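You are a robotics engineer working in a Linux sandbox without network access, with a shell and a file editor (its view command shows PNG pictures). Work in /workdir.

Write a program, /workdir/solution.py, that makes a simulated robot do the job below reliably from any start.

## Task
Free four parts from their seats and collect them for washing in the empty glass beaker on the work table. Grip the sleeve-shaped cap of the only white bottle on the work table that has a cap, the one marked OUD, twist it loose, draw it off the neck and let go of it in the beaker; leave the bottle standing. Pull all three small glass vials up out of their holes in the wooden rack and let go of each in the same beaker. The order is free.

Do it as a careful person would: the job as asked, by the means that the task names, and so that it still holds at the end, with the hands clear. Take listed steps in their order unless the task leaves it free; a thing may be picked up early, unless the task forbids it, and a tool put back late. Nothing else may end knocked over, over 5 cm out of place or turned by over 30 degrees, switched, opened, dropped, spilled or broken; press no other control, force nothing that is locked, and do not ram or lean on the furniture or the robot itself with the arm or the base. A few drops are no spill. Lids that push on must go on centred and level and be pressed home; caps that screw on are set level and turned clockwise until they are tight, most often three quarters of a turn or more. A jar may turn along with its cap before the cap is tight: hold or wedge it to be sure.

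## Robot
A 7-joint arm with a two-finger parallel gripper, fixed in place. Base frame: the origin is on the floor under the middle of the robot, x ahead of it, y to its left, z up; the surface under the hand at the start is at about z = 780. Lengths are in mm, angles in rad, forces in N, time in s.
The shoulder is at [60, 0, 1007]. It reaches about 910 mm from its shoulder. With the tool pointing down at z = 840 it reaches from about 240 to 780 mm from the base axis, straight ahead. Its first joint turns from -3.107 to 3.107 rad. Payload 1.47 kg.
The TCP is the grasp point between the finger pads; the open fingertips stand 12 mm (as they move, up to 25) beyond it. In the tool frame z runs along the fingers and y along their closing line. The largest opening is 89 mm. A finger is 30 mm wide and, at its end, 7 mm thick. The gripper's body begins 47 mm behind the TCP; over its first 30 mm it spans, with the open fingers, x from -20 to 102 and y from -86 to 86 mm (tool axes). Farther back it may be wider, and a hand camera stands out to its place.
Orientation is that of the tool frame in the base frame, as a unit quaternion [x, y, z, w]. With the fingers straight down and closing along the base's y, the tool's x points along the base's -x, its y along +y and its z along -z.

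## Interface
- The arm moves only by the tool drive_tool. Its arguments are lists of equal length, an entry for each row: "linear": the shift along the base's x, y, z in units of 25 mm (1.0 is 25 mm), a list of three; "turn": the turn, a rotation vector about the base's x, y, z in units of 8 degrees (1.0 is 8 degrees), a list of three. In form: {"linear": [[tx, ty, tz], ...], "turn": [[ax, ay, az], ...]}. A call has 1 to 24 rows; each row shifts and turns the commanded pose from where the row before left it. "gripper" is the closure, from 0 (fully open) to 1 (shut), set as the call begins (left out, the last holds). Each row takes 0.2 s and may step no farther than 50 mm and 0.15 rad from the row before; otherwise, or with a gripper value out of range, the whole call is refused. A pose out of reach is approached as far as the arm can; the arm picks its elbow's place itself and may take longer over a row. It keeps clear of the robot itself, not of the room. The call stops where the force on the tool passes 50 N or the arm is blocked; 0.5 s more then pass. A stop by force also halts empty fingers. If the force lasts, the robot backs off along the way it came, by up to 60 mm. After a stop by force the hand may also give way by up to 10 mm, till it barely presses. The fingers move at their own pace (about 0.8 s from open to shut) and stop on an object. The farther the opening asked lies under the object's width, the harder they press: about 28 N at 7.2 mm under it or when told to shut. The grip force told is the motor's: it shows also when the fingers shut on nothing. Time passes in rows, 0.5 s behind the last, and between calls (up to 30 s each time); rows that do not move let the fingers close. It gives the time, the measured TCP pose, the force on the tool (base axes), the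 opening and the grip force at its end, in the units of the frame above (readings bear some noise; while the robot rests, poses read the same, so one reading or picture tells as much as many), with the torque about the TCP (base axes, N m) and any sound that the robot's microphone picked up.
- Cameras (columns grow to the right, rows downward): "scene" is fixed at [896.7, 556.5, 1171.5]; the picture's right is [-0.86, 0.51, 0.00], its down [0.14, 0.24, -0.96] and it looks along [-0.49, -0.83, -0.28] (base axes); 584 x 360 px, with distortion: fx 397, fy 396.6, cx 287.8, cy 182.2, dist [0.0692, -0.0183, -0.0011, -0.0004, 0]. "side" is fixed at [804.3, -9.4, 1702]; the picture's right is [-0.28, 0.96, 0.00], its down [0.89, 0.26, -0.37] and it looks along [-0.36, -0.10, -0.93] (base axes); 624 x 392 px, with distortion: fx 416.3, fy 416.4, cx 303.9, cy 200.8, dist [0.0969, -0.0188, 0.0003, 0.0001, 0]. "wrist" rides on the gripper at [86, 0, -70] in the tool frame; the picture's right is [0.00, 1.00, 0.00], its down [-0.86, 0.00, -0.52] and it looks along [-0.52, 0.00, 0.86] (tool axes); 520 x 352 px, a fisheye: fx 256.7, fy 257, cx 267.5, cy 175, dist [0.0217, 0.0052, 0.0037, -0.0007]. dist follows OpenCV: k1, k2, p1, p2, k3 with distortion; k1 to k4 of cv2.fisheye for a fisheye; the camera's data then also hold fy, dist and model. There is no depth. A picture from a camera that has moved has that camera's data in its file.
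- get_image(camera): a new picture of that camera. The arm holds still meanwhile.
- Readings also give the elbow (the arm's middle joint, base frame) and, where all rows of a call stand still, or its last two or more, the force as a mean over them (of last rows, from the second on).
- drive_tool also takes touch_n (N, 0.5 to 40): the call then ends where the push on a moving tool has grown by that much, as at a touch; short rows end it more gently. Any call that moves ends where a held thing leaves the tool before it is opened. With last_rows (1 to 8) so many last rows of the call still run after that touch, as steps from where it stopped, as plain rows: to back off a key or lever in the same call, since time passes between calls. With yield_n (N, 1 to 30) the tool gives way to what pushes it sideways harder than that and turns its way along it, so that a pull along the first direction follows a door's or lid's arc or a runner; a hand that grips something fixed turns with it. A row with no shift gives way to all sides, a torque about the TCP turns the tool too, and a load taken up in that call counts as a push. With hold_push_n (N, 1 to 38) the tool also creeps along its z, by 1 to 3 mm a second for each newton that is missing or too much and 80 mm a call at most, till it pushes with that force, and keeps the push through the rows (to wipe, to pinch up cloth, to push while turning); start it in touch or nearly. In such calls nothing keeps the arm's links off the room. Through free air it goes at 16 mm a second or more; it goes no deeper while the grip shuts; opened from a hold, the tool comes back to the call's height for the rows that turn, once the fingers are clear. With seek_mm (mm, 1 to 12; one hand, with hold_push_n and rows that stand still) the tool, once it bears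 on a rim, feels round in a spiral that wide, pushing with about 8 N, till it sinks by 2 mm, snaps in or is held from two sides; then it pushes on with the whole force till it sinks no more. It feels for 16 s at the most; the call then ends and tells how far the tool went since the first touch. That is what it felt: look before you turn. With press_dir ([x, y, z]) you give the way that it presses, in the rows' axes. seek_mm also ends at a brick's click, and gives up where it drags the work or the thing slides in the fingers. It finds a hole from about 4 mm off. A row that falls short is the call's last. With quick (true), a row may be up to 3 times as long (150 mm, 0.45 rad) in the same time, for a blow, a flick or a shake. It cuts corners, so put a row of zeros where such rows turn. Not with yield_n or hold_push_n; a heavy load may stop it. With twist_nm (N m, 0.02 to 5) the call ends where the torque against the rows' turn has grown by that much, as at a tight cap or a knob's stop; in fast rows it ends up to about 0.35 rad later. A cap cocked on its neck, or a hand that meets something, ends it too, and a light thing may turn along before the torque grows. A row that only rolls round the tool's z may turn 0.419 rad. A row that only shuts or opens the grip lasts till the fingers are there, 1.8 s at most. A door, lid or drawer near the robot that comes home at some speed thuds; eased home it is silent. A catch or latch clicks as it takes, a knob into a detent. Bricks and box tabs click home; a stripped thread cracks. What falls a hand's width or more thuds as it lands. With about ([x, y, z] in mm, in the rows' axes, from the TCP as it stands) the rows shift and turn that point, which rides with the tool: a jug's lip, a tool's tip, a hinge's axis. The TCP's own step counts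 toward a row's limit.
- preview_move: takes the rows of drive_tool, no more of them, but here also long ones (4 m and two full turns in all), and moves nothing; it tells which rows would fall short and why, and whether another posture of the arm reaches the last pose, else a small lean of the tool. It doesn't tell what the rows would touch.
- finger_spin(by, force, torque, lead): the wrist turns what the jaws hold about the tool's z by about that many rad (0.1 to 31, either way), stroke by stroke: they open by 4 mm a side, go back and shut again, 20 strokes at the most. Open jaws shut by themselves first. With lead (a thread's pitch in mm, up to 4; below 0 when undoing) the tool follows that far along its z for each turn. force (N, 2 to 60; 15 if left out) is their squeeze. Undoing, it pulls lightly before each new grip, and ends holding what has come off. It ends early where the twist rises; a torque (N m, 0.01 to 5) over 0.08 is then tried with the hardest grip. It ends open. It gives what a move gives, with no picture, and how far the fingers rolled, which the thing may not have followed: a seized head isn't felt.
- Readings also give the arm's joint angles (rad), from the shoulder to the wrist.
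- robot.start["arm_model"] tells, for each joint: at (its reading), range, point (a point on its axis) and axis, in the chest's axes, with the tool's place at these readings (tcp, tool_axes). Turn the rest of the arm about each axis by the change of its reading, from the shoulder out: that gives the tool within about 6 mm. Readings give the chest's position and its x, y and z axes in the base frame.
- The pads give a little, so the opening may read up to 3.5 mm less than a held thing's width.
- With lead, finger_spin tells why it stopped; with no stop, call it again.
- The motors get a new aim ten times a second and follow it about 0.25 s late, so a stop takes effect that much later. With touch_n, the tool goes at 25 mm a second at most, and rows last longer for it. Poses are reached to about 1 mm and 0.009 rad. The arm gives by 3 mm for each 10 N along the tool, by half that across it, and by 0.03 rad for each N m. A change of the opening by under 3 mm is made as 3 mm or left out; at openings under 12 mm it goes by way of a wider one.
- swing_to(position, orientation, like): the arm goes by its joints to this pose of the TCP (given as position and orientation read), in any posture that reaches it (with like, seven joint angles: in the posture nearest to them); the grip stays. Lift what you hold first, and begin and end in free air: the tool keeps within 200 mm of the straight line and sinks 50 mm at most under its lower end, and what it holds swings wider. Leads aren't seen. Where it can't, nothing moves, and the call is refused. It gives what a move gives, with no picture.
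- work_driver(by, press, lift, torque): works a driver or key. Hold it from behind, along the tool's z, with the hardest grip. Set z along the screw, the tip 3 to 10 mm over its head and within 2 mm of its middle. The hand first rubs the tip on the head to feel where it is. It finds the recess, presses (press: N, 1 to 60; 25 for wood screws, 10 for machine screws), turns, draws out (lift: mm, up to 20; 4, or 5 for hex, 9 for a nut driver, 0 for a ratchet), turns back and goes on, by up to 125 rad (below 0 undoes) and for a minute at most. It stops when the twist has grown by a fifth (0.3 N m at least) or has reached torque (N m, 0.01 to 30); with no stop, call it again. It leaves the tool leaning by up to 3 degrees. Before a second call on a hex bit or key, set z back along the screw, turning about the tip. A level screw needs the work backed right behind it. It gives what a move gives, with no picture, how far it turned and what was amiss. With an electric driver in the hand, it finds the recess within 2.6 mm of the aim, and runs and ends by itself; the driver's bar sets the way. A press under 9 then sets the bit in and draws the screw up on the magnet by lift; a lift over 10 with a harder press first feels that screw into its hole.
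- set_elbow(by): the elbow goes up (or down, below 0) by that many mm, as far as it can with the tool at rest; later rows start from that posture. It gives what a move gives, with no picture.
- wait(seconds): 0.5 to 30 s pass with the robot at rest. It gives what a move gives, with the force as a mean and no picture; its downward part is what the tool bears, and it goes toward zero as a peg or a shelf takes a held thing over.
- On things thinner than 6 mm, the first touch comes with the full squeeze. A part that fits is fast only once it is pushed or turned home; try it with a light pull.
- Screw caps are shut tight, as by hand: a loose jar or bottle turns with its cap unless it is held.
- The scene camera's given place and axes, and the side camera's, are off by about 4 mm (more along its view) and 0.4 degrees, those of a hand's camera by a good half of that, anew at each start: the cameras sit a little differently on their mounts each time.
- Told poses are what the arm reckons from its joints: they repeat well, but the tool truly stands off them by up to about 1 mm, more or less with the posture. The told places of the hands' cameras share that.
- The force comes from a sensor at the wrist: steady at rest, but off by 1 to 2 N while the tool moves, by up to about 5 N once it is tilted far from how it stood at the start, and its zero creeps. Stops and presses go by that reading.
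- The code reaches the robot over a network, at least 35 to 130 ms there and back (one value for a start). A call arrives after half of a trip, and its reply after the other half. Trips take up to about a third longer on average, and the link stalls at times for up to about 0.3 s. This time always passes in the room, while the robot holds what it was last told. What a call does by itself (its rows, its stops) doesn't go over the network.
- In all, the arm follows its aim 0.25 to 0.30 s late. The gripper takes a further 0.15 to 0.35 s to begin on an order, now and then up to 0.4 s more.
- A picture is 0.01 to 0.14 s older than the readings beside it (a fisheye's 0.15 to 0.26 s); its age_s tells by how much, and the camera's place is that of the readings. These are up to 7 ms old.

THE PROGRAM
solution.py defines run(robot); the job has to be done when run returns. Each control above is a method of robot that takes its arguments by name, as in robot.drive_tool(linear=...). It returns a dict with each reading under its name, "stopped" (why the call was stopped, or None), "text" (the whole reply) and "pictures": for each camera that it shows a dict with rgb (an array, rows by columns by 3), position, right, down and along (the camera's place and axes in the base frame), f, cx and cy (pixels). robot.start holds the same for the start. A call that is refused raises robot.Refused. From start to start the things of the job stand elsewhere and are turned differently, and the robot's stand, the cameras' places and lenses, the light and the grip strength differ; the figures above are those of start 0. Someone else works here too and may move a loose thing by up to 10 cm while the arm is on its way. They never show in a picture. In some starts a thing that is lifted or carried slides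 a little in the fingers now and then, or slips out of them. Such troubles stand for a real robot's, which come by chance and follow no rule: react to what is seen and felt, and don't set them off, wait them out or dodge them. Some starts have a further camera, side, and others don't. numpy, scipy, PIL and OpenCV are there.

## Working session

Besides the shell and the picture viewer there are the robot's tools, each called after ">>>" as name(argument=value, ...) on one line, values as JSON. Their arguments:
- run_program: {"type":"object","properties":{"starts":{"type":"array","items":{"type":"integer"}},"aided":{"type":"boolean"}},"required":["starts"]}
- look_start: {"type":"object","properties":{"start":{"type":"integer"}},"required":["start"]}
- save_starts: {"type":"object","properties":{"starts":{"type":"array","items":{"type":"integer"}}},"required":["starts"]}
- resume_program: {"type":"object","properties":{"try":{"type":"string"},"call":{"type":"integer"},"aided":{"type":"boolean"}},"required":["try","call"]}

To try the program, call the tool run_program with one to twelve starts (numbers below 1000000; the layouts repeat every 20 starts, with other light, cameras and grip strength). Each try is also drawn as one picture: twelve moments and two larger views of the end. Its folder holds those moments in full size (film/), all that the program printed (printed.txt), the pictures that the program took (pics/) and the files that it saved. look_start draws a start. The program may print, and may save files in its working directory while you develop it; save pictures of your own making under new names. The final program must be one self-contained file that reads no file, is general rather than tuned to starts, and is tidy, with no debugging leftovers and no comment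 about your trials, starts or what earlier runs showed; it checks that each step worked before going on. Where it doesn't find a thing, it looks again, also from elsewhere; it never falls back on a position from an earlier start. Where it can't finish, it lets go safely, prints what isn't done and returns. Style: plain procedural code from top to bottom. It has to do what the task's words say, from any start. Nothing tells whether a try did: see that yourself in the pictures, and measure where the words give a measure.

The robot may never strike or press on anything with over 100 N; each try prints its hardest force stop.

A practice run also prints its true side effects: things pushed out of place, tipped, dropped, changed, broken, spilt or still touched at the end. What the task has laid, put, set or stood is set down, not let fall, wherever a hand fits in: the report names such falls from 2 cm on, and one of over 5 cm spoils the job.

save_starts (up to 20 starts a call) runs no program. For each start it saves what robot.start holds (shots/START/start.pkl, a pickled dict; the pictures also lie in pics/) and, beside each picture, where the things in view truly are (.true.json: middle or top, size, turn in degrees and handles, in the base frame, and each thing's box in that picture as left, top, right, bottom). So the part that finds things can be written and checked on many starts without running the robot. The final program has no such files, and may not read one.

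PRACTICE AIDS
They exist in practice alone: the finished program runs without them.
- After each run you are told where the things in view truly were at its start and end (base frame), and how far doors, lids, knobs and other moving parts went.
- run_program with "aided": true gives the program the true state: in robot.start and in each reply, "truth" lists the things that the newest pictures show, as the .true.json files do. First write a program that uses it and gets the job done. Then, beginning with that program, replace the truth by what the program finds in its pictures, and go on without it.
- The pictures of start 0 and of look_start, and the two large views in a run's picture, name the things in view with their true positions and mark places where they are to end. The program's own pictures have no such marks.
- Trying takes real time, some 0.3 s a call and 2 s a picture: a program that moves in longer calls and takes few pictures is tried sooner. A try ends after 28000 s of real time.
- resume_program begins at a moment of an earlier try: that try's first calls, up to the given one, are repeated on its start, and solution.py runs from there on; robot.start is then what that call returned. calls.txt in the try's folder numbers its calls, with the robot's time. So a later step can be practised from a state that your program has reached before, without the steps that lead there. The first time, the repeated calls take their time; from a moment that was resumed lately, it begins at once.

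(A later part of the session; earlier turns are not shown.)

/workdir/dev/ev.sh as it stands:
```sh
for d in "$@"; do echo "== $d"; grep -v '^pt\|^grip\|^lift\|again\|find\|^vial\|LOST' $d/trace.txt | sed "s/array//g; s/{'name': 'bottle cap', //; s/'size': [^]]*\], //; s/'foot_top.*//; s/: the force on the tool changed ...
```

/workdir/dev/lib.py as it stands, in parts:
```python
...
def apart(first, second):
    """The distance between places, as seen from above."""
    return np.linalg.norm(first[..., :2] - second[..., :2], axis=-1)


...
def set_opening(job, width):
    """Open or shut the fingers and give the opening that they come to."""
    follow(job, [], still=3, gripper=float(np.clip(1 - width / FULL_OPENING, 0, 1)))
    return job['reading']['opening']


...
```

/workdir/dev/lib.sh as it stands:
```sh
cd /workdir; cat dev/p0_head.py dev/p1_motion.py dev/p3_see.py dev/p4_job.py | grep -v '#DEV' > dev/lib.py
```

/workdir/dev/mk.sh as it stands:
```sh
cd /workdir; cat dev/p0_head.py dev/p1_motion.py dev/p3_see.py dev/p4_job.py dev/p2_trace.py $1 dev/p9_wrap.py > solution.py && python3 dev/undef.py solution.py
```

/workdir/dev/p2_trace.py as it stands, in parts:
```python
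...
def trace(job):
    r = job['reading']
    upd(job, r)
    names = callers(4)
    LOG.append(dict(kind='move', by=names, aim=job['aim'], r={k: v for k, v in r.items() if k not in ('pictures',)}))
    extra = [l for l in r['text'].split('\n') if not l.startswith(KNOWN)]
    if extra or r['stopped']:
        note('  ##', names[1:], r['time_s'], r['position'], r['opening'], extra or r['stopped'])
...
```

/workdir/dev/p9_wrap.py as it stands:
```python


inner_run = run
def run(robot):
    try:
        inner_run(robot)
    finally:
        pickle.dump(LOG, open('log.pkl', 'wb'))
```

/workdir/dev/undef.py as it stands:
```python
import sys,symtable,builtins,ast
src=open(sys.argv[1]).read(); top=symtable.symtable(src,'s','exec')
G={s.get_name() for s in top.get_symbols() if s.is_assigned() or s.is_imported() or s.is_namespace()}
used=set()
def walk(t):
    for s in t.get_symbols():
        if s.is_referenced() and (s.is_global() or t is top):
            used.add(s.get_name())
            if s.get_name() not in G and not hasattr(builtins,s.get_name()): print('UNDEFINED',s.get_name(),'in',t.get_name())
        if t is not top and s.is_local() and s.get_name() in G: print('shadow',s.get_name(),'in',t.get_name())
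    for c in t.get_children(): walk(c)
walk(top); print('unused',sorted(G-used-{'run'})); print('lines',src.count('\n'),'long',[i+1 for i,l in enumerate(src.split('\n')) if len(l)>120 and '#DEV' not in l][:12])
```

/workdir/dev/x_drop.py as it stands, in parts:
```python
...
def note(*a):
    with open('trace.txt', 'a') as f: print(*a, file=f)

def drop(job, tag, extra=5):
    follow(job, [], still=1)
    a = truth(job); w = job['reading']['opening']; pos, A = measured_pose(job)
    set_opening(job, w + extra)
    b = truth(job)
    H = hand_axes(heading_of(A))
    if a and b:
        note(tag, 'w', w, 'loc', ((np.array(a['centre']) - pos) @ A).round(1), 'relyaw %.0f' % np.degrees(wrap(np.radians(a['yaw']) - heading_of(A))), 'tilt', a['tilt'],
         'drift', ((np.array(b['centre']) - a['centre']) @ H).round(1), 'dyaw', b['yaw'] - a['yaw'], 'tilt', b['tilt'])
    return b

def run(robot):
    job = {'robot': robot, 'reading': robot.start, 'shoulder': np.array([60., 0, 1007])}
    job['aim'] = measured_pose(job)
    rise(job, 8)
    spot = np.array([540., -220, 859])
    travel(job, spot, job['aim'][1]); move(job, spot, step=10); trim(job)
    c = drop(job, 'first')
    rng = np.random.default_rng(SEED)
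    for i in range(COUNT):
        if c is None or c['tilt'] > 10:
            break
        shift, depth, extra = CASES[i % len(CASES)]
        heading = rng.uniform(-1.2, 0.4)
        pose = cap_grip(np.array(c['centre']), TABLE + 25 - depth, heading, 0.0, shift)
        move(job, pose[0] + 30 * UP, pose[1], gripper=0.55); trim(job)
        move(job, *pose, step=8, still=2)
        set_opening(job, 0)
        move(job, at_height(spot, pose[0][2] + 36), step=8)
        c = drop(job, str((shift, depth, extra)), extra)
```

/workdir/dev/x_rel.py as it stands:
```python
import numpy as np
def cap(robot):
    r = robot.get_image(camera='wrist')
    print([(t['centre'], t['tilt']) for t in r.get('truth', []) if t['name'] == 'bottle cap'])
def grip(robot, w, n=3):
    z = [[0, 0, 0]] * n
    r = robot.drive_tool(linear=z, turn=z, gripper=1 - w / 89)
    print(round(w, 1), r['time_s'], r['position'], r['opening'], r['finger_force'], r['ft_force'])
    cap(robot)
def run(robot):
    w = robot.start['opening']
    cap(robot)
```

```bash
cd /workdir && sed -i 's/spot = np.array(\[540., -220, 859\])/spot = np.array([620., -150, 859])/' dev/x_drop.py && (cat dev/lib.py dev/x_drop.py; echo "SEED=2; COUNT=75; CASES=[(0,8,5),(3,8,5),(6,8,5)]") > solution.py; python3 dev/undef.py solution.py
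```

```text
unused []
lines 1168 long [1145]
```

```bash
cd /workdir && sed -i "s/    c = drop(job, 'first')/    move(job, spot - 35 * UP, step=8); c = drop(job, 'first')/" dev/x_drop.py && (cat dev/lib.py dev/x_drop.py; echo "SEED=2; COUNT=75; CASES=[(0,8,5),(3,8,5),(6,8,5)]") > solution.py; python3 dev/undef.py solution.py
```

```text
unused []
lines 1168 long [1145]
```

>>> resume_program(try="027_start227", call=77, aided=true)

```text
start 227: the program ran to its end; ended at 163 s after 17 calls; force stops 0; side effects: bottle oud/cap tipped; picture: runs/033_start227/film.png
truly, at the start (base frame, mm): perfume stock bottle middle [446.0, -71.0, 853.0], turned -13.0 degrees; beaker top [443.0, -332.0, 784.0], turned -153.0 degrees; glass vial middle [525.0, 100.0, 804.0], turned 90.0 degrees; glass vial middle [603.0, 100.0, 804.0], turned 90.0 degrees; glass vial middle [577.0, 100.0, 804.0], turned 90.0 degrees; lab beaker middle [445.0, -331.0, 827.0], turned -153.0 degrees; bottle cap middle [446.0, -71.0, 922.0], turned -13.0 degrees
truly, at the end (base frame, mm): perfume stock bottle middle [446.0, -71.0, 853.0], turned -12.0 degrees; beaker top [443.0, -332.0, 784.0], turned -153.0 degrees; glass vial middle [525.0, 100.0, 804.0], turned 90.0 degrees; glass vial middle [603.0, 100.0, 804.0], turned 90.0 degrees; glass vial middle [577.0, 100.0, 804.0], turned 90.0 degrees; bottle cap middle [660.0, -76.0, 793.0], turned -6.0 degrees; vial stopper middle [844.0, -121.0, 794.0], turned -130.0 degrees; vial stopper middle [845.0, -114.0, 785.0], turned -127.0 degrees; vial stopper middle [845.0, -125.0, 788.0], turned -4.0 degrees; vial stopper middle [844.0, -116.0, 789.0], turned -145.0 degrees; vial stopper middle [856.0, -156.0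, 788.0], turned -111.0 degrees; vial stopper middle [853.0, -150.0, 785.0], turned -36.0 degrees; vial stopper middle [855.0, -131.0, 787.0], turned -124.0 degrees; vial stopper middle [850.0, -112.0, 788.0], turned -173.0 degrees; vial stopper middle [865.0, -173.0, 785.0], turned -85.0 degrees; vial stopper middle [868.0, -162.0, 789.0], turned -92.0 degrees
```

```bash
cd /workdir && sort $(ls -d runs/0* | tail -1)/trace.txt
```

```text
(0, 8, 5) w 24.2 loc [-0.8  0.1 28.7] relyaw -75 tilt 1 drift [-23.7 -80.7  36. ] dyaw 114.0 tilt 90
first w 24.6 loc [-7.8 -0.6 30.2] relyaw 39 tilt 0 drift [0.9 0.3 1. ] dyaw 1.0 tilt 0
```

```bash
cd /workdir && (cat dev/x_rel.py; echo "    for d in (-9, -5.9, -2.8, 0.3, 3.4): grip(robot, w + d)") > solution.py; python3 -c "import ast;ast.parse(open('solution.py').read())"
```

```text
(no output)
```

>>> resume_program(try="027_start227", call=77, aided=true)

```text
start 227: the program ran to its end; ended at 143 s after 11 calls; force stops 0; side effects: none; picture: runs/034_start227/film.png
truly, at the start (base frame, mm): perfume stock bottle middle [446.0, -71.0, 853.0], turned -13.0 degrees; beaker top [443.0, -332.0, 784.0], turned -153.0 degrees; glass vial middle [525.0, 100.0, 804.0], turned 90.0 degrees; glass vial middle [603.0, 100.0, 804.0], turned 90.0 degrees; glass vial middle [577.0, 100.0, 804.0], turned 90.0 degrees; lab beaker middle [445.0, -331.0, 827.0], turned -153.0 degrees; bottle cap middle [446.0, -71.0, 922.0], turned -13.0 degrees
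truly, at the end (base frame, mm): perfume stock bottle middle [446.0, -71.0, 853.0], turned -12.0 degrees; beaker top [443.0, -332.0, 784.0], turned -152.0 degrees; glass vial middle [525.0, 100.0, 804.0], turned 90.0 degrees; glass vial middle [603.0, 100.0, 804.0], turned 90.0 degrees; glass vial middle [577.0, 100.0, 804.0], turned 90.0 degrees; lab beaker middle [444.0, -331.0, 827.0], turned -152.0 degrees; bottle cap middle [449.0, -330.0, 797.0], turned -120.0 degrees; taped carton middle [861.0, -280.0, 894.0], turned -90.0 degrees; chipped board middle [883.0, -354.0, 786.0], turned -90.0 degrees
[([449.0, -330.0, 833.0], 0)]
15.6 137.5 [442.5, -331.9, 863.3] 24.6 27.5 [0.3, -0.3, 0.0]
[([449.0, -330.0, 834.0], 0)]
18.7 138.8 [442.5, -331.9, 863.3] 24.6 17.0 [0.4, -0.3, 0.1]
[([449.0, -330.0, 834.0], 0)]
21.8 140.0 [442.5, -331.9, 863.3] 24.6 6.9 [0.3, -0.2, 0.1]
[([449.0, -330.0, 834.0], 0)]
24.9 142.0 [442.5, -331.9, 863.3] 25.4 0.1 [0.4, -0.4, 0.1]
[([449.0, -330.0, 797.0], 0)]
28.0 143.2 [442.5, -331.9, 863.3] 28.5 0.1 [0.3, -0.2, 0.0]
[([449.0, -330.0, 797.0], 0)]
```

```bash
cd /workdir && python3 - <<'E'
s=open('dev/x_drop.py').read()
s=s.replace("def drop(job, tag, extra=5):","def drop(job, tag, extra=(5,)):").replace("    set_opening(job, w + extra)\n","    steps = [(set_opening(job, w + e), job['reading']['finger_force']) for e in extra]\n").replace("'tilt', b['tilt'])","'tilt', b['tilt'], steps)")
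open('dev/x_drop.py','w').write(s)
E
(cat dev/lib.py dev/x_drop.py; echo "SEED=2; COUNT=40; CASES=[(9,8,(-6,-2.8,0.4))]") > solution.py; python3 dev/undef.py solution.py
```

```text
unused []
lines 1168 long [1145, 1146]
```

>>> resume_program(try="027_start227", call=77, aided=true)

```text
start 227: the program ran to its end; ended at 189 s after 39 calls; force stops 0; side effects: bottle oud/cap tipped; picture: runs/035_start227/film.png
truly, at the start (base frame, mm): perfume stock bottle middle [446.0, -71.0, 853.0], turned -13.0 degrees; beaker top [443.0, -332.0, 784.0], turned -153.0 degrees; glass vial middle [525.0, 100.0, 804.0], turned 90.0 degrees; glass vial middle [603.0, 100.0, 804.0], turned 90.0 degrees; glass vial middle [577.0, 100.0, 804.0], turned 90.0 degrees; lab beaker middle [445.0, -331.0, 827.0], turned -153.0 degrees; bottle cap middle [446.0, -71.0, 922.0], turned -13.0 degrees
truly, at the end (base frame, mm): perfume stock bottle middle [446.0, -71.0, 853.0], turned -12.0 degrees; beaker top [443.0, -332.0, 784.0], turned -153.0 degrees; glass vial middle [525.0, 100.0, 804.0], turned 90.0 degrees; glass vial middle [603.0, 100.0, 804.0], turned 90.0 degrees; glass vial middle [577.0, 100.0, 804.0], turned 90.0 degrees; bottle cap middle [621.0, -164.0, 793.0], turned 21.0 degrees; lab beaker middle [445.0, -331.0, 827.0], turned -153.0 degrees; vial rack middle [590.0, 100.0, 790.0], turned 0.0 degrees; taped carton middle [861.0, -280.0, 894.0], turned -90.0 degrees; chipped board middle [883.0, -354.0, 786.0], turned -90.0 degrees
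```

```bash
cd /workdir && cut -d')' -f3- $(ls -d runs/0* | tail -1)/trace.txt
```

```text
 w 24.2 loc [-8.7  0.3 29.5] relyaw -76 tilt 1 drift [ 2.1 -0.7 35. ] dyaw 2.0 tilt 0 [(24.2, 28.2), (24.2, 10.0), (24.6, 0.1)]
 w 24.2 loc [-8.2 -0.2 29.5] relyaw -77 tilt 0 drift [ 0. -0. 35.] dyaw 3.0 tilt 0 [(24.2, 28.3), (24.2, 10.0), (24.6, 0.0)]
 w 25.0 loc [-8.3 -0.1 28.7] relyaw -121 tilt 0 drift [ 8.5 14.9 36. ] dyaw 136.0 tilt 180 [(25.0, 17.1), (25.0, 7.0), (25.4, 0.0)]
```

```bash
cd /workdir && sed -i 's/pose\[0\]\[2\] + 36)/pose[0][2] + FALL)/' dev/x_drop.py && (cat dev/lib.py dev/x_drop.py; echo "SEED=3; FALL=13; COUNT=60; CASES=[(9,8,(5,)),(9,8,(-3,5)),(9,4,(5,))]") > solution.py; python3 dev/undef.py solution.py
cat > dev/t_drop.py <<'E'
import re,sys,glob,collections
d=collections.defaultdict(list)
for f in sys.argv[1:]:
    for l in open(f+'/trace.txt'):
        m=re.match(r'(.*?) w (\S+) .*drift \[\s*(\S+)\s+(\S+)\s+(\S+)\s*\].*tilt (\d+)',l)
        if m: d[m[1]].append('%.0f/%.0f%s'%(float(m[3]),float(m[4]),'!' if int(m[6])>10 else ''))
for k,v in d.items(): print(k,len(v),' '.join(v).replace('-0','0').replace('0/0','.'))
E
```

```text
unused []
lines 1168 long [1145, 1146]
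```

>>> resume_program(try="027_start227", call=77, aided=true)

```text
start 227: the program ran to its end; ended at 161 s after 16 calls; force stops 0; side effects: bottle oud/cap is still touched; picture: runs/036_start227/film.png
truly, at the start (base frame, mm): perfume stock bottle middle [446.0, -71.0, 853.0], turned -13.0 degrees; beaker top [443.0, -332.0, 784.0], turned -153.0 degrees; glass vial middle [525.0, 100.0, 804.0], turned 90.0 degrees; glass vial middle [603.0, 100.0, 804.0], turned 90.0 degrees; glass vial middle [577.0, 100.0, 804.0], turned 90.0 degrees; lab beaker middle [445.0, -331.0, 827.0], turned -153.0 degrees; bottle cap middle [446.0, -71.0, 922.0], turned -13.0 degrees
truly, at the end (base frame, mm): perfume stock bottle middle [446.0, -71.0, 853.0], turned -12.0 degrees; beaker top [443.0, -332.0, 784.0], turned -153.0 degrees; glass vial middle [525.0, 100.0, 804.0], turned 90.0 degrees; glass vial middle [603.0, 100.0, 804.0], turned 90.0 degrees; glass vial middle [577.0, 100.0, 804.0], turned 90.0 degrees; bottle cap middle [623.0, -144.0, 798.0], turned -118.0 degrees; vial stopper middle [844.0, -121.0, 794.0], turned -130.0 degrees; vial stopper middle [845.0, -114.0, 785.0], turned -127.0 degrees; vial stopper middle [845.0, -125.0, 788.0], turned -4.0 degrees; vial stopper middle [844.0, -116.0, 789.0], turned -145.0 degrees; vial stopper middle [856.0, -156.0, 788.0], turned -111.0 degrees; vial stopper middle [850.0, -112.0, 788.0], turned -173.0 degrees; vial stopper middle [863.0, -112.0, 788.0], turned -118.0 degrees; vial stopper middle [852.0, -120.0, 791.0], turned -58.0 degrees; lab beaker middle [445.0, -331.0, 827.0], turned -153.0 degrees; vial stopper middle [855.0, -104.0, 794.0], turned -103.0 degrees
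```

```bash
cd /workdir && python3 dev/t_drop.py $(ls -d runs/0* | tail -1)
```

```text
first 1 1/1
(9, 8, (5,)) 1 5/-5!
```

```bash
cd /workdir && cat runs/036_start227/trace.txt; (cat dev/lib.py dev/x_drop.py; echo "SEED=3; FALL=32; COUNT=40; CASES=[(9,4.5,(5,))]") > solution.py; python3 dev/undef.py solution.py
```

```text
first w 24.6 loc [-7.7  0.1 29.6] relyaw 39 tilt 0 drift [0.6 1.3 2. ] dyaw 1.0 tilt 0 [(30.0, 0.0)]
(9, 8, (5,)) w 25.0 loc [-9.3 -0.6 28.5] relyaw -60 tilt 0 drift [ 5.1 -5.1  8. ] dyaw 3.0 tilt 33 [(29.6, 0.0)]
unused []
lines 1168 long [1145, 1146]
```

>>> resume_program(try="027_start227", call=77, aided=true)

```text
start 227: the program ran to its end; ended at 163 s after 17 calls; force stops 0; side effects: bottle oud/cap tipped; picture: runs/037_start227/film.png
truly, at the start (base frame, mm): perfume stock bottle middle [446.0, -71.0, 853.0], turned -13.0 degrees; beaker top [443.0, -332.0, 784.0], turned -153.0 degrees; glass vial middle [525.0, 100.0, 804.0], turned 90.0 degrees; glass vial middle [603.0, 100.0, 804.0], turned 90.0 degrees; glass vial middle [577.0, 100.0, 804.0], turned 90.0 degrees; lab beaker middle [445.0, -331.0, 827.0], turned -153.0 degrees; bottle cap middle [446.0, -71.0, 922.0], turned -13.0 degrees
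truly, at the end (base frame, mm): perfume stock bottle middle [446.0, -71.0, 853.0], turned -12.0 degrees; beaker top [443.0, -332.0, 784.0], turned -153.0 degrees; glass vial middle [525.0, 100.0, 804.0], turned 90.0 degrees; glass vial middle [603.0, 100.0, 804.0], turned 90.0 degrees; glass vial middle [577.0, 100.0, 804.0], turned 90.0 degrees; bottle cap middle [683.0, -90.0, 793.0], turned 112.0 degrees; vial stopper middle [844.0, -121.0, 794.0], turned -130.0 degrees; vial stopper middle [845.0, -114.0, 785.0], turned -127.0 degrees; vial stopper middle [845.0, -125.0, 788.0], turned -4.0 degrees; vial stopper middle [844.0, -116.0, 789.0], turned -145.0 degrees; vial stopper middle [856.0, -156.0, 788.0], turned -111.0 degrees; vial stopper middle [853.0, -150.0, 785.0], turned -36.0 degrees; vial stopper middle [855.0, -131.0, 787.0], turned -124.0 degrees; vial stopper middle [850.0, -112.0, 788.0], turned -173.0 degrees; vial stopper middle [865.0, -173.0, 785.0], turned -85.0 degrees; vial stopper middle [868.0, -162.0, 789.0], turned -92.0 degrees
```

```bash
cd /workdir && python3 dev/t_drop.py $(ls -d runs/0* | tail -1); tail -2 $(ls -d runs/0* | tail -1)/trace.txt
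```

```text
first 1 .
(9, 4.5, (5,)) 1 -13/-84!
first w 24.6 loc [-7.   0.1 29.5] relyaw 39 tilt 0 drift [ 0. -0.  2.] dyaw 1.0 tilt 0 [(30.0, 0.1)]
(9, 4.5, (5,)) w 25.0 loc [-8.7 -0.4 32.1] relyaw -60 tilt 0 drift [-12.9 -83.8  32. ] dyaw 233.0 tilt 90 [(30.4, 0.1)]
```

```bash
cd /workdir && (cat dev/lib.py dev/x_drop.py; echo "SEED=3; FALL=6; COUNT=24; CASES=[(9,4.5,(5,))]") > solution.py; python3 dev/undef.py solution.py
```

```text
unused []
lines 1168 long [1145, 1146]
```

>>> resume_program(try="027_start227", call=77, aided=true)

```text
start 227: the program ran to its end; ended at 361 s after 204 calls; force stops 0; side effects: none; picture: runs/038_start227/film.png
truly, at the start (base frame, mm): perfume stock bottle middle [446.0, -71.0, 853.0], turned -13.0 degrees; beaker top [443.0, -332.0, 784.0], turned -153.0 degrees; glass vial middle [525.0, 100.0, 804.0], turned 90.0 degrees; glass vial middle [603.0, 100.0, 804.0], turned 90.0 degrees; glass vial middle [577.0, 100.0, 804.0], turned 90.0 degrees; lab beaker middle [445.0, -331.0, 827.0], turned -153.0 degrees; bottle cap middle [446.0, -71.0, 922.0], turned -13.0 degrees
truly, at the end (base frame, mm): perfume stock bottle middle [446.0, -71.0, 853.0], turned -12.0 degrees; beaker top [443.0, -332.0, 784.0], turned -153.0 degrees; glass vial middle [525.0, 100.0, 804.0], turned 90.0 degrees; glass vial middle [603.0, 100.0, 804.0], turned 90.0 degrees; glass vial middle [577.0, 100.0, 804.0], turned 90.0 degrees; bottle cap middle [615.0, -142.0, 793.0], turned -115.0 degrees; vial stopper middle [844.0, -121.0, 794.0], turned -130.0 degrees; vial stopper middle [845.0, -114.0, 785.0], turned -127.0 degrees; lab beaker middle [445.0, -331.0, 827.0], turned -153.0 degrees; vial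 rack middle [590.0, 100.0, 790.0], turned 0.0 degrees; taped carton middle [861.0, -280.0, 894.0], turned -90.0 degrees; stopper tub middle [901.0, -124.0, 808.0], turned -75.0 degrees; chipped board middle [883.0, -354.0, 786.0], turned -90.0 degrees; cleaning cloth middle [854.0, 115.0, 784.0], its own corners [[801.0, 191.0, 785.0], [773.0, 74.0, 783.0], [906.0, 40.0, 784.0], [933.0, 154.0, 786.0]], 98% lying open
```

```bash
cd /workdir && python3 dev/t_drop.py $(ls -d runs/0* | tail -1); tail -2 $(ls -d runs/0* | tail -1)/trace.txt
```

```text
first 1 .
(9, 4.5, (5,)) 24 -1/2 1/1 . 4/0 . 0/7 -1/-2 0/1 . . . . 2/3 . 0/1 0/1 . -1/2 . -1/1 . . . 0/-2
(9, 4.5, (5,)) w 24.2 loc [-9.9  0.3 32.5] relyaw -75 tilt 0 drift [ 0. -0.  5.] dyaw 0.0 tilt 0 [(28.9, 0.0)]
(9, 4.5, (5,)) w 24.2 loc [-8.5  0.1 33.5] relyaw -76 tilt 0 drift [-0.5 -2.2  5. ] dyaw 1.0 tilt 0 [(28.9, 0.0)]
```

```bash
cd /workdir && (cat dev/lib.py dev/x_drop.py; echo "SEED=4; FALL=6; COUNT=72; CASES=[(9,4.5,(-3,5)),(9,4.5,(-3,0.8)),(0,4.5,(5,)),(9,4.5,(-1.5,5))]") > solution.py; python3 dev/undef.py solution.py
```

```text
unused []
lines 1168 long [1145, 1146]
```

>>> resume_program(try="027_start227", call=77, aided=true)

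```text
start 227: the program ran to its end; ended at 872 s after 660 calls; force stops 0; side effects: none; picture: runs/039_start227/film.png
truly, at the start (base frame, mm): perfume stock bottle middle [446.0, -71.0, 853.0], turned -13.0 degrees; beaker top [443.0, -332.0, 784.0], turned -153.0 degrees; glass vial middle [525.0, 100.0, 804.0], turned 90.0 degrees; glass vial middle [603.0, 100.0, 804.0], turned 90.0 degrees; glass vial middle [577.0, 100.0, 804.0], turned 90.0 degrees; lab beaker middle [445.0, -331.0, 827.0], turned -153.0 degrees; bottle cap middle [446.0, -71.0, 922.0], turned -13.0 degrees
truly, at the end (base frame, mm): perfume stock bottle middle [446.0, -71.0, 853.0], turned -12.0 degrees; beaker top [443.0, -332.0, 784.0], turned -153.0 degrees; glass vial middle [525.0, 100.0, 804.0], turned 90.0 degrees; glass vial middle [603.0, 100.0, 804.0], turned 90.0 degrees; glass vial middle [577.0, 100.0, 804.0], turned 90.0 degrees; bottle cap middle [615.0, -142.0, 793.0], turned -120.0 degrees; vial stopper middle [844.0, -121.0, 794.0], turned -130.0 degrees; vial stopper middle [845.0, -114.0, 785.0], turned -127.0 degrees; vial stopper middle [845.0, -125.0, 788.0], turned -4.0 degrees; vial stopper middle [844.0, -116.0, 789.0], turned -145.0 degrees; vial stopper middle [856.0, -156.0, 788.0], turned -111.0 degrees; vial stopper middle [850.0, -112.0, 788.0], turned -173.0 degrees; vial stopper middle [852.0, -120.0, 791.0], turned -58.0 degrees; lab beaker middle [445.0, -331.0, 827.0], turned -153.0 degrees; vial stopper middle [855.0, -104.0, 794.0], turned -103.0 degrees; vial rack middle [590.0, 100.0, 790.0], turned 0.0 degrees
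```

```bash
cd /workdir && python3 dev/t_drop.py $(ls -d runs/0* | tail -1); tail -8 $(ls -d runs/0* | tail -1)/trace.txt
```

```text
first 1 1/0
(9, 4.5, (-3, 5)) 18 0/4 0/1 . 0/-1 1/-2 0/1 . -1/-4 . 0/2 . -1/-1 15/0 -1/0 0/2 . 1/1 .
(9, 4.5, (-3, 0.8)) 18 . -1/1 . . -1/0 . . -1/-4 1/0 0/1 . . -1/-1 -1/-2 . 0/-1 2/5 .
(0, 4.5, (5,)) 18 0/-2 1/-2 . 0/3 . . -1/0 -1/0 . . -1/1 1/1 . . 0/1 . . 1/1
(9, 4.5, (-1.5, 5)) 18 0/2 0/-1 0/-1 1/-1 . 0/1 0/-2 -1/0 . . 0/-1 0/-1 . . 0/-4 . . .
(9, 4.5, (-3, 5)) w 24.2 loc [-7.6 -0.4 32.6] relyaw -77 tilt 0 drift [0.7 0.8 5. ] dyaw 2.0 tilt 0 [(24.2, 9.4), (29.6, 0.0)]
(9, 4.5, (-3, 0.8)) w 25.0 loc [-8.8 -0.3 32.9] relyaw -121 tilt 1 drift [1.5 5.2 5. ] dyaw 0.0 tilt 0 [(25.0, 7.3), (25.7, 0.0)]
(0, 4.5, (5,)) w 25.0 loc [-0.5 -0.1 33.6] relyaw -57 tilt 0 drift [-0. -0.  5.] dyaw 0.0 tilt 0 [(30.4, 0.0)]
(9, 4.5, (-1.5, 5)) w 24.6 loc [-9.2  0.2 33.6] relyaw -82 tilt 0 drift [-0. -0.  5.] dyaw 1.0 tilt 0 [(23.0, 0.0), (29.2, 0.1)]
(9, 4.5, (-3, 5)) w 24.6 loc [-8.9 -0.1 33.2] relyaw -126 tilt 0 drift [ 0. -0.  5.] dyaw -1.0 tilt 0 [(25.0, 10.4), (29.6, 0.0)]
(9, 4.5, (-3, 0.8)) w 24.6 loc [-9.5 -0.3 32.9] relyaw -131 tilt 0 drift [ 0. -0.  6.] dyaw -1.0 tilt 0 [(24.6, 7.2), (25.4, 0.0)]
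(0, 4.5, (5,)) w 24.6 loc [ 0.  -0.4 32.1] relyaw -71 tilt 0 drift [0.7 0.7 6. ] dyaw -2.0 tilt 0 [(29.2, 0.1)]
(9, 4.5, (-1.5, 5)) w 25.0 loc [-9.5  0.1 32.4] relyaw -59 tilt 0 drift [ 0. -0.  6.] dyaw 0.0 tilt 0 [(23.8, 0.1), (29.6, 0.1)]
```

```bash
cd /workdir && cat > dev/x_move.py <<'E'

RNG = {}
def rng(job):
    if not RNG:
        RNG['r'] = np.random.default_rng(int(job['robot'].start['pictures']['wrist']['rgb'].sum()))
        r = RNG['r']
        RNG.update(bottle=int(r.integers(1, 3)), beaker=int(r.integers(1, 5)), rack=int(r.integers(1, 4)), blind=False)
    return RNG['r']
def shove(job, name):
    r = rng(job)
    RNG[name] -= 1
    if RNG[name]:
        return None
    while True:
        a = r.uniform(0, 6.28)
        d = r.uniform(15, 100) * np.array([np.cos(a), np.sin(a)])
        p = job[name][:2] + d
        if all(apart(p, job[o]) > 110 for o in ('beaker', 'bottle', 'rack') if o != name) and apart(p, job['shoulder']) < max(700, apart(job[name], job['shoulder'])):
            break
    job[name] = job[name] + np.r_[d, 0][:len(job[name])]
    RNG['blind'] = r.random() < 0.5
    note('!! SHIFT', name, d, RNG['blind'], job['reading']['time_s'])
    return d
_ps, _pr, _pv, _st = plan_strokes, plan_release, pull_vial, still_there
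def plan_strokes(job):
    shove(job, 'bottle')
    return _ps(job)
def plan_release(job, body, lean):
    shove(job, 'beaker')
    return _pr(job, body, lean)
def pull_vial(job, vials):
    d = shove(job, 'rack')
    return _pv(job, vials if d is None else [v + d for v in vials])
def still_there(job, name, view, tolerance):
    if RNG.get('blind'):
        RNG['blind'] = False
        return True
    return _st(job, name, view, tolerance)
E
sh dev/mk.sh dev/x_move.py
```

```text
unused ['traceback']
lines 1239 long [1148, 1180, 1185, 1190, 1211]
```

>>> run_program(starts=[0,1,2,3,4,5,8,9], aided=true)

```text
start 0: the program ran to its end; ended at 353 s after 213 calls; force stops 0; side effects: none; picture: runs/040_start0/film.png
truly, at the start (base frame, mm): perfume stock bottle middle [578.0, -232.0, 853.0], turned -93.0 degrees; beaker top [632.0, -55.0, 784.0], turned -150.0 degrees; glass vial middle [675.0, 50.0, 804.0], turned 90.0 degrees; glass vial middle [753.0, 50.0, 804.0], turned 90.0 degrees; glass vial middle [727.0, 50.0, 804.0], turned 90.0 degrees; lab beaker middle [634.0, -54.0, 827.0], turned -150.0 degrees; bottle cap middle [578.0, -232.0, 922.0], turned -93.0 degrees; vial rack middle [740.0, 50.0, 790.0], turned 0.0 degrees
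truly, at the end (base frame, mm): perfume stock bottle middle [577.0, -233.0, 853.0], turned -91.0 degrees; beaker top [632.0, -55.0, 784.0], turned -149.0 degrees; glass vial middle [622.0, -68.0, 802.0], turned 114.0 degrees; glass vial middle [613.0, -54.0, 802.0], turned 86.0 degrees; vial rack middle [740.0, 50.0, 790.0], turned 0.0 degrees; lab beaker middle [634.0, -54.0, 827.0], turned -149.0 degrees; bottle cap middle [637.0, -49.0, 797.0], turned -153.0 degrees; cleaning cloth middle [1004.0, 64.0, 784.0], its own corners [[951.0, 141.0, 785.0], [923.0, 24.0, 783.0], [1056.0, -10.0, 784.0], [1083.0, 104.0, 786.0]], 98% lying open; vial stopper middle [995.0, -164.0, 785.0], turned -127.0 degrees; vial stopper middle [994.0, -171.0, 794.0], turned -130.0 degrees; vial stopper middle [1000.0, -162.0, 788.0], turned -173.0 degrees; vial stopper middle [1013.0, -162.0, 788.0], turned -118.0 degrees; vial stopper middle [994.0, -166.0, 789.0], turned -145.0 degrees; vial stopper middle [1024.0, -152.0, 797.0], turned 11.0 degrees; vial stopper middle [1028.0, -139.0, 785.0], turned -65.0 degrees; vial stopper middle [1005.0, -154.0, 794.0], turned -103.0 degrees
The cap and the vials are in the beaker.

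start 1: the program ran to its end; ended at 343 s after 206 calls; force stops 0; side effects: none; picture: runs/040_start1/film.png
truly, at the start (base frame, mm): perfume stock bottle middle [533.0, -269.0, 853.0], turned -89.0 degrees; beaker top [654.0, -33.0, 784.0], turned -90.0 degrees; glass vial middle [575.0, 100.0, 804.0], turned 90.0 degrees; glass vial middle [653.0, 100.0, 804.0], turned 90.0 degrees; glass vial middle [627.0, 100.0, 804.0], turned 90.0 degrees; bottle cap middle [533.0, -269.0, 922.0], turned -89.0 degrees
truly, at the end (base frame, mm): perfume stock bottle middle [533.0, -269.0, 853.0], turned -88.0 degrees; beaker top [654.0, -33.0, 784.0], turned -89.0 degrees; glass vial middle [645.0, -46.0, 802.0], turned 146.0 degrees; glass vial middle [661.0, -47.0, 802.0], turned -152.0 degrees; glass vial middle [638.0, -31.0, 802.0], turned 87.0 degrees; vial rack middle [640.0, 100.0, 790.0], turned 0.0 degrees; lab beaker middle [654.0, -31.0, 827.0], turned -89.0 degrees; bottle cap middle [659.0, -26.0, 797.0], turned -138.0 degrees; cleaning cloth middle [904.0, 115.0, 784.0], its own corners [[851.0, 191.0, 785.0], [823.0, 74.0, 783.0], [956.0, 40.0, 784.0], [983.0, 154.0, 786.0]], 98% lying open; vial stopper middle [895.0, -114.0, 785.0], turned -127.0 degrees; vial stopper middle [894.0, -121.0, 794.0], turned -130.0 degrees; vial stopper middle [900.0, -112.0, 788.0], turned -173.0 degrees; vial stopper middle [913.0, -112.0, 788.0], turned -118.0 degrees; vial stopper middle [894.0, -116.0, 789.0], turned -145.0 degrees; vial stopper middle [924.0, -102.0, 797.0], turned 11.0 degrees; vial stopper middle [928.0, -89.0, 785.0], turned -65.0 degrees
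The cap and the vials are in the beaker.

start 2: the program ran to its end; ended at 453 s after 272 calls; force stops 0; side effects: none; picture: runs/040_start2/film.png
truly, at the start (base frame, mm): perfume stock bottle middle [856.0, -49.0, 853.0], turned 179.0 degrees; beaker top [532.0, -112.0, 784.0], turned 138.0 degrees; glass vial middle [625.0, 150.0, 804.0], turned 90.0 degrees; glass vial middle [703.0, 150.0, 804.0], turned 90.0 degrees; glass vial middle [677.0, 150.0, 804.0], turned 90.0 degrees; lab beaker middle [533.0, -113.0, 827.0], turned 138.0 degrees
truly, at the end (base frame, mm): perfume stock bottle middle [855.0, -52.0, 853.0], turned -178.0 degrees; beaker top [532.0, -112.0, 784.0], turned 138.0 degrees; vial rack middle [690.0, 150.0, 790.0], turned 0.0 degrees; lab beaker middle [533.0, -113.0, 827.0], turned 138.0 degrees; bottle cap middle [537.0, -106.0, 797.0], turned 106.0 degrees; cleaning cloth middle [954.0, 165.0, 784.0], its own corners [[901.0, 241.0, 785.0], [873.0, 124.0, 783.0], [1006.0, 90.0, 784.0], [1033.0, 204.0, 786.0]], 98% lying open; vial stopper middle [945.0, -64.0, 785.0], turned -127.0 degrees; vial stopper middle [944.0, -71.0, 794.0], turned -130.0 degrees; vial stopper middle [950.0, -62.0, 788.0], turned -173.0 degrees; vial stopper middle [963.0, -62.0, 788.0], turned -118.0 degrees; vial stopper middle [944.0, -66.0, 789.0], turned -145.0 degrees; vial stopper middle [955.0, -54.0, 794.0], turned -103.0 degrees; vial stopper middle [975.0, -52.0, 797.0], turned 11.0 degrees; vial stopper middle [978.0, -39.0, 785.0], turned -65.0 degrees; vial stopper middle [945.0, -75.0, 788.0], turned -4.0 degrees; vial stopper middle [952.0, -70.0, 791.0], turned -58.0 degrees
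The cap and the vials are in the beaker.

start 3: the program ran to its end; ended at 373 s after 216 calls; force stops 0; side effects: none; picture: runs/040_start3/film.png
truly, at the start (base frame, mm): perfume stock bottle middle [471.0, 83.0, 853.0], turned 120.0 degrees; beaker top [615.0, -275.0, 784.0], turned 15.0 degrees; glass vial middle [525.0, 250.0, 804.0], turned 90.0 degrees; glass vial middle [603.0, 250.0, 804.0], turned 90.0 degrees; glass vial middle [577.0, 250.0, 804.0], turned 90.0 degrees; bottle cap middle [471.0, 83.0, 922.0], turned 120.0 degrees; vial rack middle [590.0, 250.0, 790.0], turned 0.0 degrees
truly, at the end (base frame, mm): perfume stock bottle middle [470.0, 83.0, 853.0], turned 121.0 degrees; beaker top [615.0, -275.0, 784.0], turned 15.0 degrees; glass vial middle [616.0, -291.0, 802.0], turned -176.0 degrees; vial rack middle [590.0, 250.0, 790.0], turned 0.0 degrees; cleaning cloth middle [854.0, 265.0, 784.0], its own corners [[801.0, 341.0, 785.0], [773.0, 224.0, 783.0], [906.0, 190.0, 784.0], [933.0, 304.0, 786.0]], 98% lying open; vial stopper middle [845.0, 36.0, 785.0], turned -127.0 degrees; vial stopper middle [844.0, 29.0, 794.0], turned -130.0 degrees; vial stopper middle [850.0, 38.0, 788.0], turned -173.0 degrees; vial stopper middle [863.0, 38.0, 788.0], turned -118.0 degrees; vial stopper middle [844.0, 34.0, 789.0], turned -145.0 degrees; vial stopper middle [855.0, 46.0, 794.0], turned -103.0 degrees; vial stopper middle [875.0, 48.0, 797.0], turned 11.0 degrees; vial stopper middle [878.0, 61.0, 785.0], turned -65.0 degrees; vial stopper middle [845.0, 25.0, 788.0], turned -4.0 degrees; vial stopper middle [852.0, 30.0, 791.0], turned -58.0 degrees; vial stopper middle [865.0, 11.0, 798.0], turned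 -152.0 degrees
The cap and the vials are in the beaker.

start 4: the program ran to its end; ended at 385 s after 216 calls; force stops 0; side effects: none; picture: runs/040_start4/film.png
truly, at the start (base frame, mm): perfume stock bottle middle [623.0, -4.0, 853.0], turned 20.0 degrees; beaker top [460.0, -147.0, 784.0], turned 23.0 degrees; glass vial middle [625.0, 100.0, 804.0], turned 90.0 degrees; glass vial middle [703.0, 100.0, 804.0], turned 90.0 degrees; glass vial middle [677.0, 100.0, 804.0], turned 90.0 degrees; bottle cap middle [623.0, -4.0, 922.0], turned 20.0 degrees; lab beaker middle [458.0, -148.0, 827.0], turned 23.0 degrees
truly, at the end (base frame, mm): perfume stock bottle middle [623.0, -3.0, 853.0], turned 21.0 degrees; beaker top [460.0, -147.0, 784.0], turned 23.0 degrees; glass vial middle [467.0, -161.0, 790.0], turned 96.0 degrees; glass vial middle [445.0, -142.0, 802.0], turned 87.0 degrees; glass vial middle [464.0, -168.0, 813.0], turned -147.0 degrees; vial rack middle [690.0, 100.0, 790.0], turned 0.0 degrees; cleaning cloth middle [954.0, 115.0, 784.0], its own corners [[901.0, 191.0, 785.0], [873.0, 74.0, 783.0], [1006.0, 40.0, 784.0], [1033.0, 154.0, 786.0]], 98% lying open; lab beaker middle [458.0, -148.0, 827.0], turned 23.0 degrees; bottle cap middle [465.0, -141.0, 797.0], turned -93.0 degrees; vial stopper middle [945.0, -114.0, 785.0], turned -127.0 degrees; vial stopper middle [944.0, -121.0, 794.0], turned -130.0 degrees; vial stopper middle [950.0, -112.0, 788.0], turned -173.0 degrees; vial stopper middle [963.0, -112.0, 788.0], turned -118.0 degrees; vial stopper middle [944.0, -116.0, 789.0], turned -145.0 degrees; vial stopper middle [974.0, -102.0, 797.0], turned 11.0 degrees; vial stopper middle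 [978.0, -89.0, 785.0], turned -65.0 degrees
The cap and the vials are in the beaker.

start 5: the program ran to its end; ended at 375 s after 220 calls; force stops 0; side effects: none; picture: runs/040_start5/film.png
truly, at the start (base frame, mm): perfume stock bottle middle [716.0, 281.0, 853.0], turned 72.0 degrees; beaker top [514.0, -123.0, 784.0], turned 84.0 degrees; glass vial middle [625.0, 200.0, 804.0], turned 90.0 degrees; glass vial middle [703.0, 200.0, 804.0], turned 90.0 degrees; glass vial middle [677.0, 200.0, 804.0], turned 90.0 degrees; lab beaker middle [514.0, -125.0, 827.0], turned 84.0 degrees
truly, at the end (base frame, mm): perfume stock bottle middle [716.0, 282.0, 853.0], turned 74.0 degrees; beaker top [514.0, -123.0, 784.0], turned 84.0 degrees; glass vial middle [499.0, -122.0, 802.0], turned 92.0 degrees; glass vial middle [491.0, -133.0, 802.0], turned 124.0 degrees; glass vial middle [518.0, -143.0, 802.0], turned -178.0 degrees; vial rack middle [690.0, 200.0, 790.0], turned 0.0 degrees; cleaning cloth middle [954.0, 215.0, 784.0], its own corners [[901.0, 291.0, 785.0], [873.0, 174.0, 783.0], [1006.0, 140.0, 784.0], [1033.0, 254.0, 786.0]], 98% lying open; lab beaker middle [514.0, -125.0, 827.0], turned 84.0 degrees; bottle cap middle [523.0, -117.0, 797.0], turned -53.0 degrees; vial stopper middle [945.0, -14.0, 785.0], turned -127.0 degrees; vial stopper middle [944.0, -21.0, 794.0], turned -130.0 degrees; vial stopper middle [950.0, -12.0, 788.0], turned -173.0 degrees; vial stopper middle [963.0, -12.0, 788.0], turned -118.0 degrees; vial stopper middle [944.0, -16.0, 789.0], turned -145.0 degrees; vial stopper middle [955.0, -4.0, 794.0], turned -103.0 degrees; vial stopper middle [975.0, -2.0, 797.0], turned 11.0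 degrees
The cap and the vials are in the beaker.

start 8: the program ran to its end; ended at 345 s after 206 calls; force stops 0; side effects: none; picture: runs/040_start8/film.png
truly, at the start (base frame, mm): perfume stock bottle middle [477.0, -330.0, 853.0], turned 18.0 degrees; beaker top [370.0, -310.0, 784.0], turned 118.0 degrees; glass vial middle [475.0, 50.0, 804.0], turned 90.0 degrees; glass vial middle [553.0, 50.0, 804.0], turned 90.0 degrees; glass vial middle [527.0, 50.0, 804.0], turned 90.0 degrees; bottle cap middle [477.0, -330.0, 922.0], turned 18.0 degrees; lab beaker middle [371.0, -312.0, 827.0], turned 118.0 degrees
truly, at the end (base frame, mm): perfume stock bottle middle [477.0, -330.0, 853.0], turned 19.0 degrees; beaker top [370.0, -310.0, 784.0], turned 118.0 degrees; glass vial middle [373.0, -329.0, 790.0], turned -80.0 degrees; glass vial middle [354.0, -317.0, 802.0], turned 116.0 degrees; vial rack middle [540.0, 50.0, 790.0], turned 0.0 degrees; cleaning cloth middle [804.0, 65.0, 784.0], its own corners [[751.0, 141.0, 785.0], [723.0, 24.0, 783.0], [856.0, -10.0, 784.0], [883.0, 104.0, 786.0]], 98% lying open; vial stopper middle [795.0, -164.0, 785.0], turned -127.0 degrees; vial stopper middle [794.0, -170.0, 794.0], turned -130.0 degrees; vial stopper middle [800.0, -162.0, 788.0], turned -173.0 degrees; vial stopper middle [813.0, -162.0, 788.0], turned -118.0 degrees; vial stopper middle [794.0, -166.0, 789.0], turned -145.0 degrees; vial stopper middle [825.0, -152.0, 797.0], turned 11.0 degrees; vial stopper middle [828.0, -138.0, 785.0], turned -65.0 degrees; vial stopper middle [805.0, -154.0, 794.0], turned -103.0 degrees; vial stopper middle [802.0, -170.0, 791.0], turned -58.0 degrees; vial stopper middle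 [795.0, -175.0, 788.0], turned -4.0 degrees
The cap and the vials are in the beaker.

start 9: the program ran to its end; ended at 357 s after 206 calls; force stops 0; side effects: none; picture: runs/040_start9/film.png
truly, at the start (base frame, mm): perfume stock bottle middle [535.0, -185.0, 853.0], turned 157.0 degrees; beaker top [691.0, -241.0, 784.0], turned -119.0 degrees; glass vial middle [753.0, 50.0, 804.0], turned 90.0 degrees; glass vial middle [727.0, 50.0, 804.0], turned 90.0 degrees
truly, at the end (base frame, mm): perfume stock bottle middle [536.0, -186.0, 853.0], turned 157.0 degrees; beaker top [692.0, -241.0, 784.0], turned -119.0 degrees; glass vial middle [676.0, -256.0, 802.0], turned 125.0 degrees; glass vial middle [694.0, -257.0, 802.0], turned -171.0 degrees; vial rack middle [740.0, 50.0, 790.0], turned 0.0 degrees; lab beaker middle [692.0, -240.0, 827.0], turned -119.0 degrees; bottle cap middle [700.0, -236.0, 797.0], turned 84.0 degrees; cleaning cloth middle [1004.0, 64.0, 784.0], its own corners [[951.0, 141.0, 785.0], [923.0, 24.0, 783.0], [1056.0, -10.0, 784.0], [1083.0, 104.0, 786.0]], 98% lying open; vial stopper middle [995.0, -164.0, 785.0], turned -127.0 degrees; vial stopper middle [994.0, -171.0, 794.0], turned -130.0 degrees; vial stopper middle [1000.0, -162.0, 788.0], turned -173.0 degrees; vial stopper middle [1013.0, -162.0, 788.0], turned -118.0 degrees; vial stopper middle [994.0, -166.0, 789.0], turned -145.0 degrees; vial stopper middle [1024.0, -152.0, 797.0], turned 11.0 degrees; vial stopper middle [1028.0, -139.0, 785.0], turned -65.0 degrees; vial stopper middle [1005.0, -154.0, 794.0], turned -103.0 degrees
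The cap and the vials are in the beaker.
```

```bash
cd /workdir && sh dev/ev.sh runs/040_start4 runs/040_start8; python3 - <<'E'
import re,glob,numpy as np
R=[]
for f in ['runs/038_start227','runs/039_start227']:
    for l in open(f+'/trace.txt'):
        m=re.match(r'(\(.*?) w (\S+) loc \[\s*(\S+)\s+(\S+)\s+(\S+)\s*\] relyaw (\S+) tilt (\d+) drift \[\s*(\S+)\s+(\S+)\s+(\S+)\s*\] dyaw (\S+)',l)
        if m: R.append([float(x) for x in m.groups()[1:]])
R=np.array(R); k=np.hypot(R[:,6],R[:,7])
for w in sorted(set(R[:,0])): print(w,(R[:,0]==w).sum(),np.sort(k[R[:,0]==w]).round().astype(int))
ph=np.abs((R[:,4]+15)%30-15)
for a in range(0,16,3): s=(ph>=a)&(ph<a+3); print(a,s.sum(),np.sort(k[s]).round().astype(int))
for t in (0,1): s=R[:,5]==t; print('tilt',t,np.sort(k[s]).round().astype(int))
E
```

```text
== runs/040_start4
!! SHIFT bottle [ 69.73 -63.21] False 15
!! SHIFT beaker [-78.19 -21.95] False 133.2
release 1 True 36.2 [458.8, -147.9, 863] 24 [-140.1 0 ] [7.19 6.2 ]
shut 0
landed 0.1
holes 0 [0.87 0.83 0.72 0.36 0.31 0.29]
!! SHIFT rack [46.1 -7.16] True 191.5
holes 35 [0.9 0.86 0.84 0.35 0.34 0.31]
release 0 True 35.9 [456, -151.3, 865] 12 [39.68 0 ] [-12.02 -10.01]
shut 0
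landed 0.079
holes 35 [0.86 0.82 0.36 0.34 0.33 0.32]
release 0 True 35.9 [460.5, -154.8, 863] 11.6 [99.91 0 ] [ 2.9 -16.31]
shut 0
landed 0.09
holes 35 [0.84 0.33 0.33 0.33 0.32 0.32]
release 0 True 35.9 [453.5, -145.1, 864.7] 11.2 [-20.12 -0 ] [-14.8 5.81]
shut 0
landed 0.066
holes 35 [0.34 0.34 0.33 0.31 0.31 0.3 ]
== runs/040_start8
!! SHIFT bottle [ 36.11 -21.41] False 63.6
!! SHIFT beaker [-57.53 58.17] False 131.6
release 1 True 36.2 [369.4, -311, 863.3] 24.5 [-164.95 0 ] [8.68 3.09]
shut 0
landed 0.1
holes 0 [0.87 0.82 0.67 0.35 0.33 0.3 ]
release 0 True 35.9 [364.8, -312.3, 863.1] 11.9 [30.01 0 ] [-13.39 -7.81]
shut 0
landed 0.07
holes 0 [0.9 0.84 0.33 0.33 0.33 0.33]
release 0 True 35.9 [365.8, -305.4, 862.9] 11.5 [-44.94 0 ] [-11.23 12.15]
shut 0
landed 0.072
holes 0 [0.86 0.34 0.32 0.31 0.3 0.29]
!! SHIFT rack [-18.52 -41.99] False 279.6
holes 35 [0.88 0.35 0.32 0.32 0.31 0.31]
release 0 True 35.9 [366.2, -316.2, 864] 11.5 [60.13 0 ] [ -7.89 -14.02]
shut 11.2
landed 0.095
holes 35 [0.33 0.33 0.33 0.33 0.32 0.27]
24.2 25 [ 0  0  0  0  0  0  0  0  0  0  0  1  1  1  1  1  1  1  1  1  1  2  2  4
 15]
24.6 36 [0 0 0 0 0 0 0 0 0 0 0 0 0 0 0 0 0 0 1 1 1 1 1 1 1 1 1 1 2 2 2 2 3 4 4 4]
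25.0 35 [0 0 0 0 0 0 0 0 0 0 0 0 0 0 0 1 1 1 1 1 1 1 1 1 1 2 2 2 2 2 2 3 4 5 7]
0 16 [0 0 0 0 0 0 1 1 1 1 1 2 2 2 4 5]
3 18 [0 0 0 0 0 0 0 0 0 1 1 1 1 2 2 2 3 7]
6 20 [0 0 0 0 0 0 0 0 0 0 1 1 1 1 1 1 1 1 2 4]
9 16 [0 0 0 0 0 0 0 0 1 1 1 2 2 3 4 4]
12 19 [ 0  0  0  0  0  0  0  0  1  1  1  1  1  1  1  2  2  4 15]
15 7 [0 0 0 1 1 1 2]
tilt 0 [ 0  0  0  0  0  0  0  0  0  0  0  0  0  0  0  0  0  0  0  0  0  0  0  0
  0  0  0  0  0  0  0  0  0  0  0  0  0  0  0  0  0  1  1  1  1  1  1  1
  1  1  1  1  1  1  1  1  1  1  1  1  2  2  2  2  2  2  2  2  2  2  3  4
  4  4  4  7 15]
tilt 1 [0 0 0 1 1 1 1 1 1 1 1 1 1 1 2 2 3 4 5]
```

```bash
cd /workdir && sh dev/lib.sh && cp dev/lib.py solution.py && python3 dev/undef.py solution.py && grep -n "DEV\|open(\|pickle\|truth\|note(" solution.py; python3 -c "import solution; print(solution.run)"
```

```text
unused []
lines 1124 long []
<function run at 0x7fa09b387060>
```

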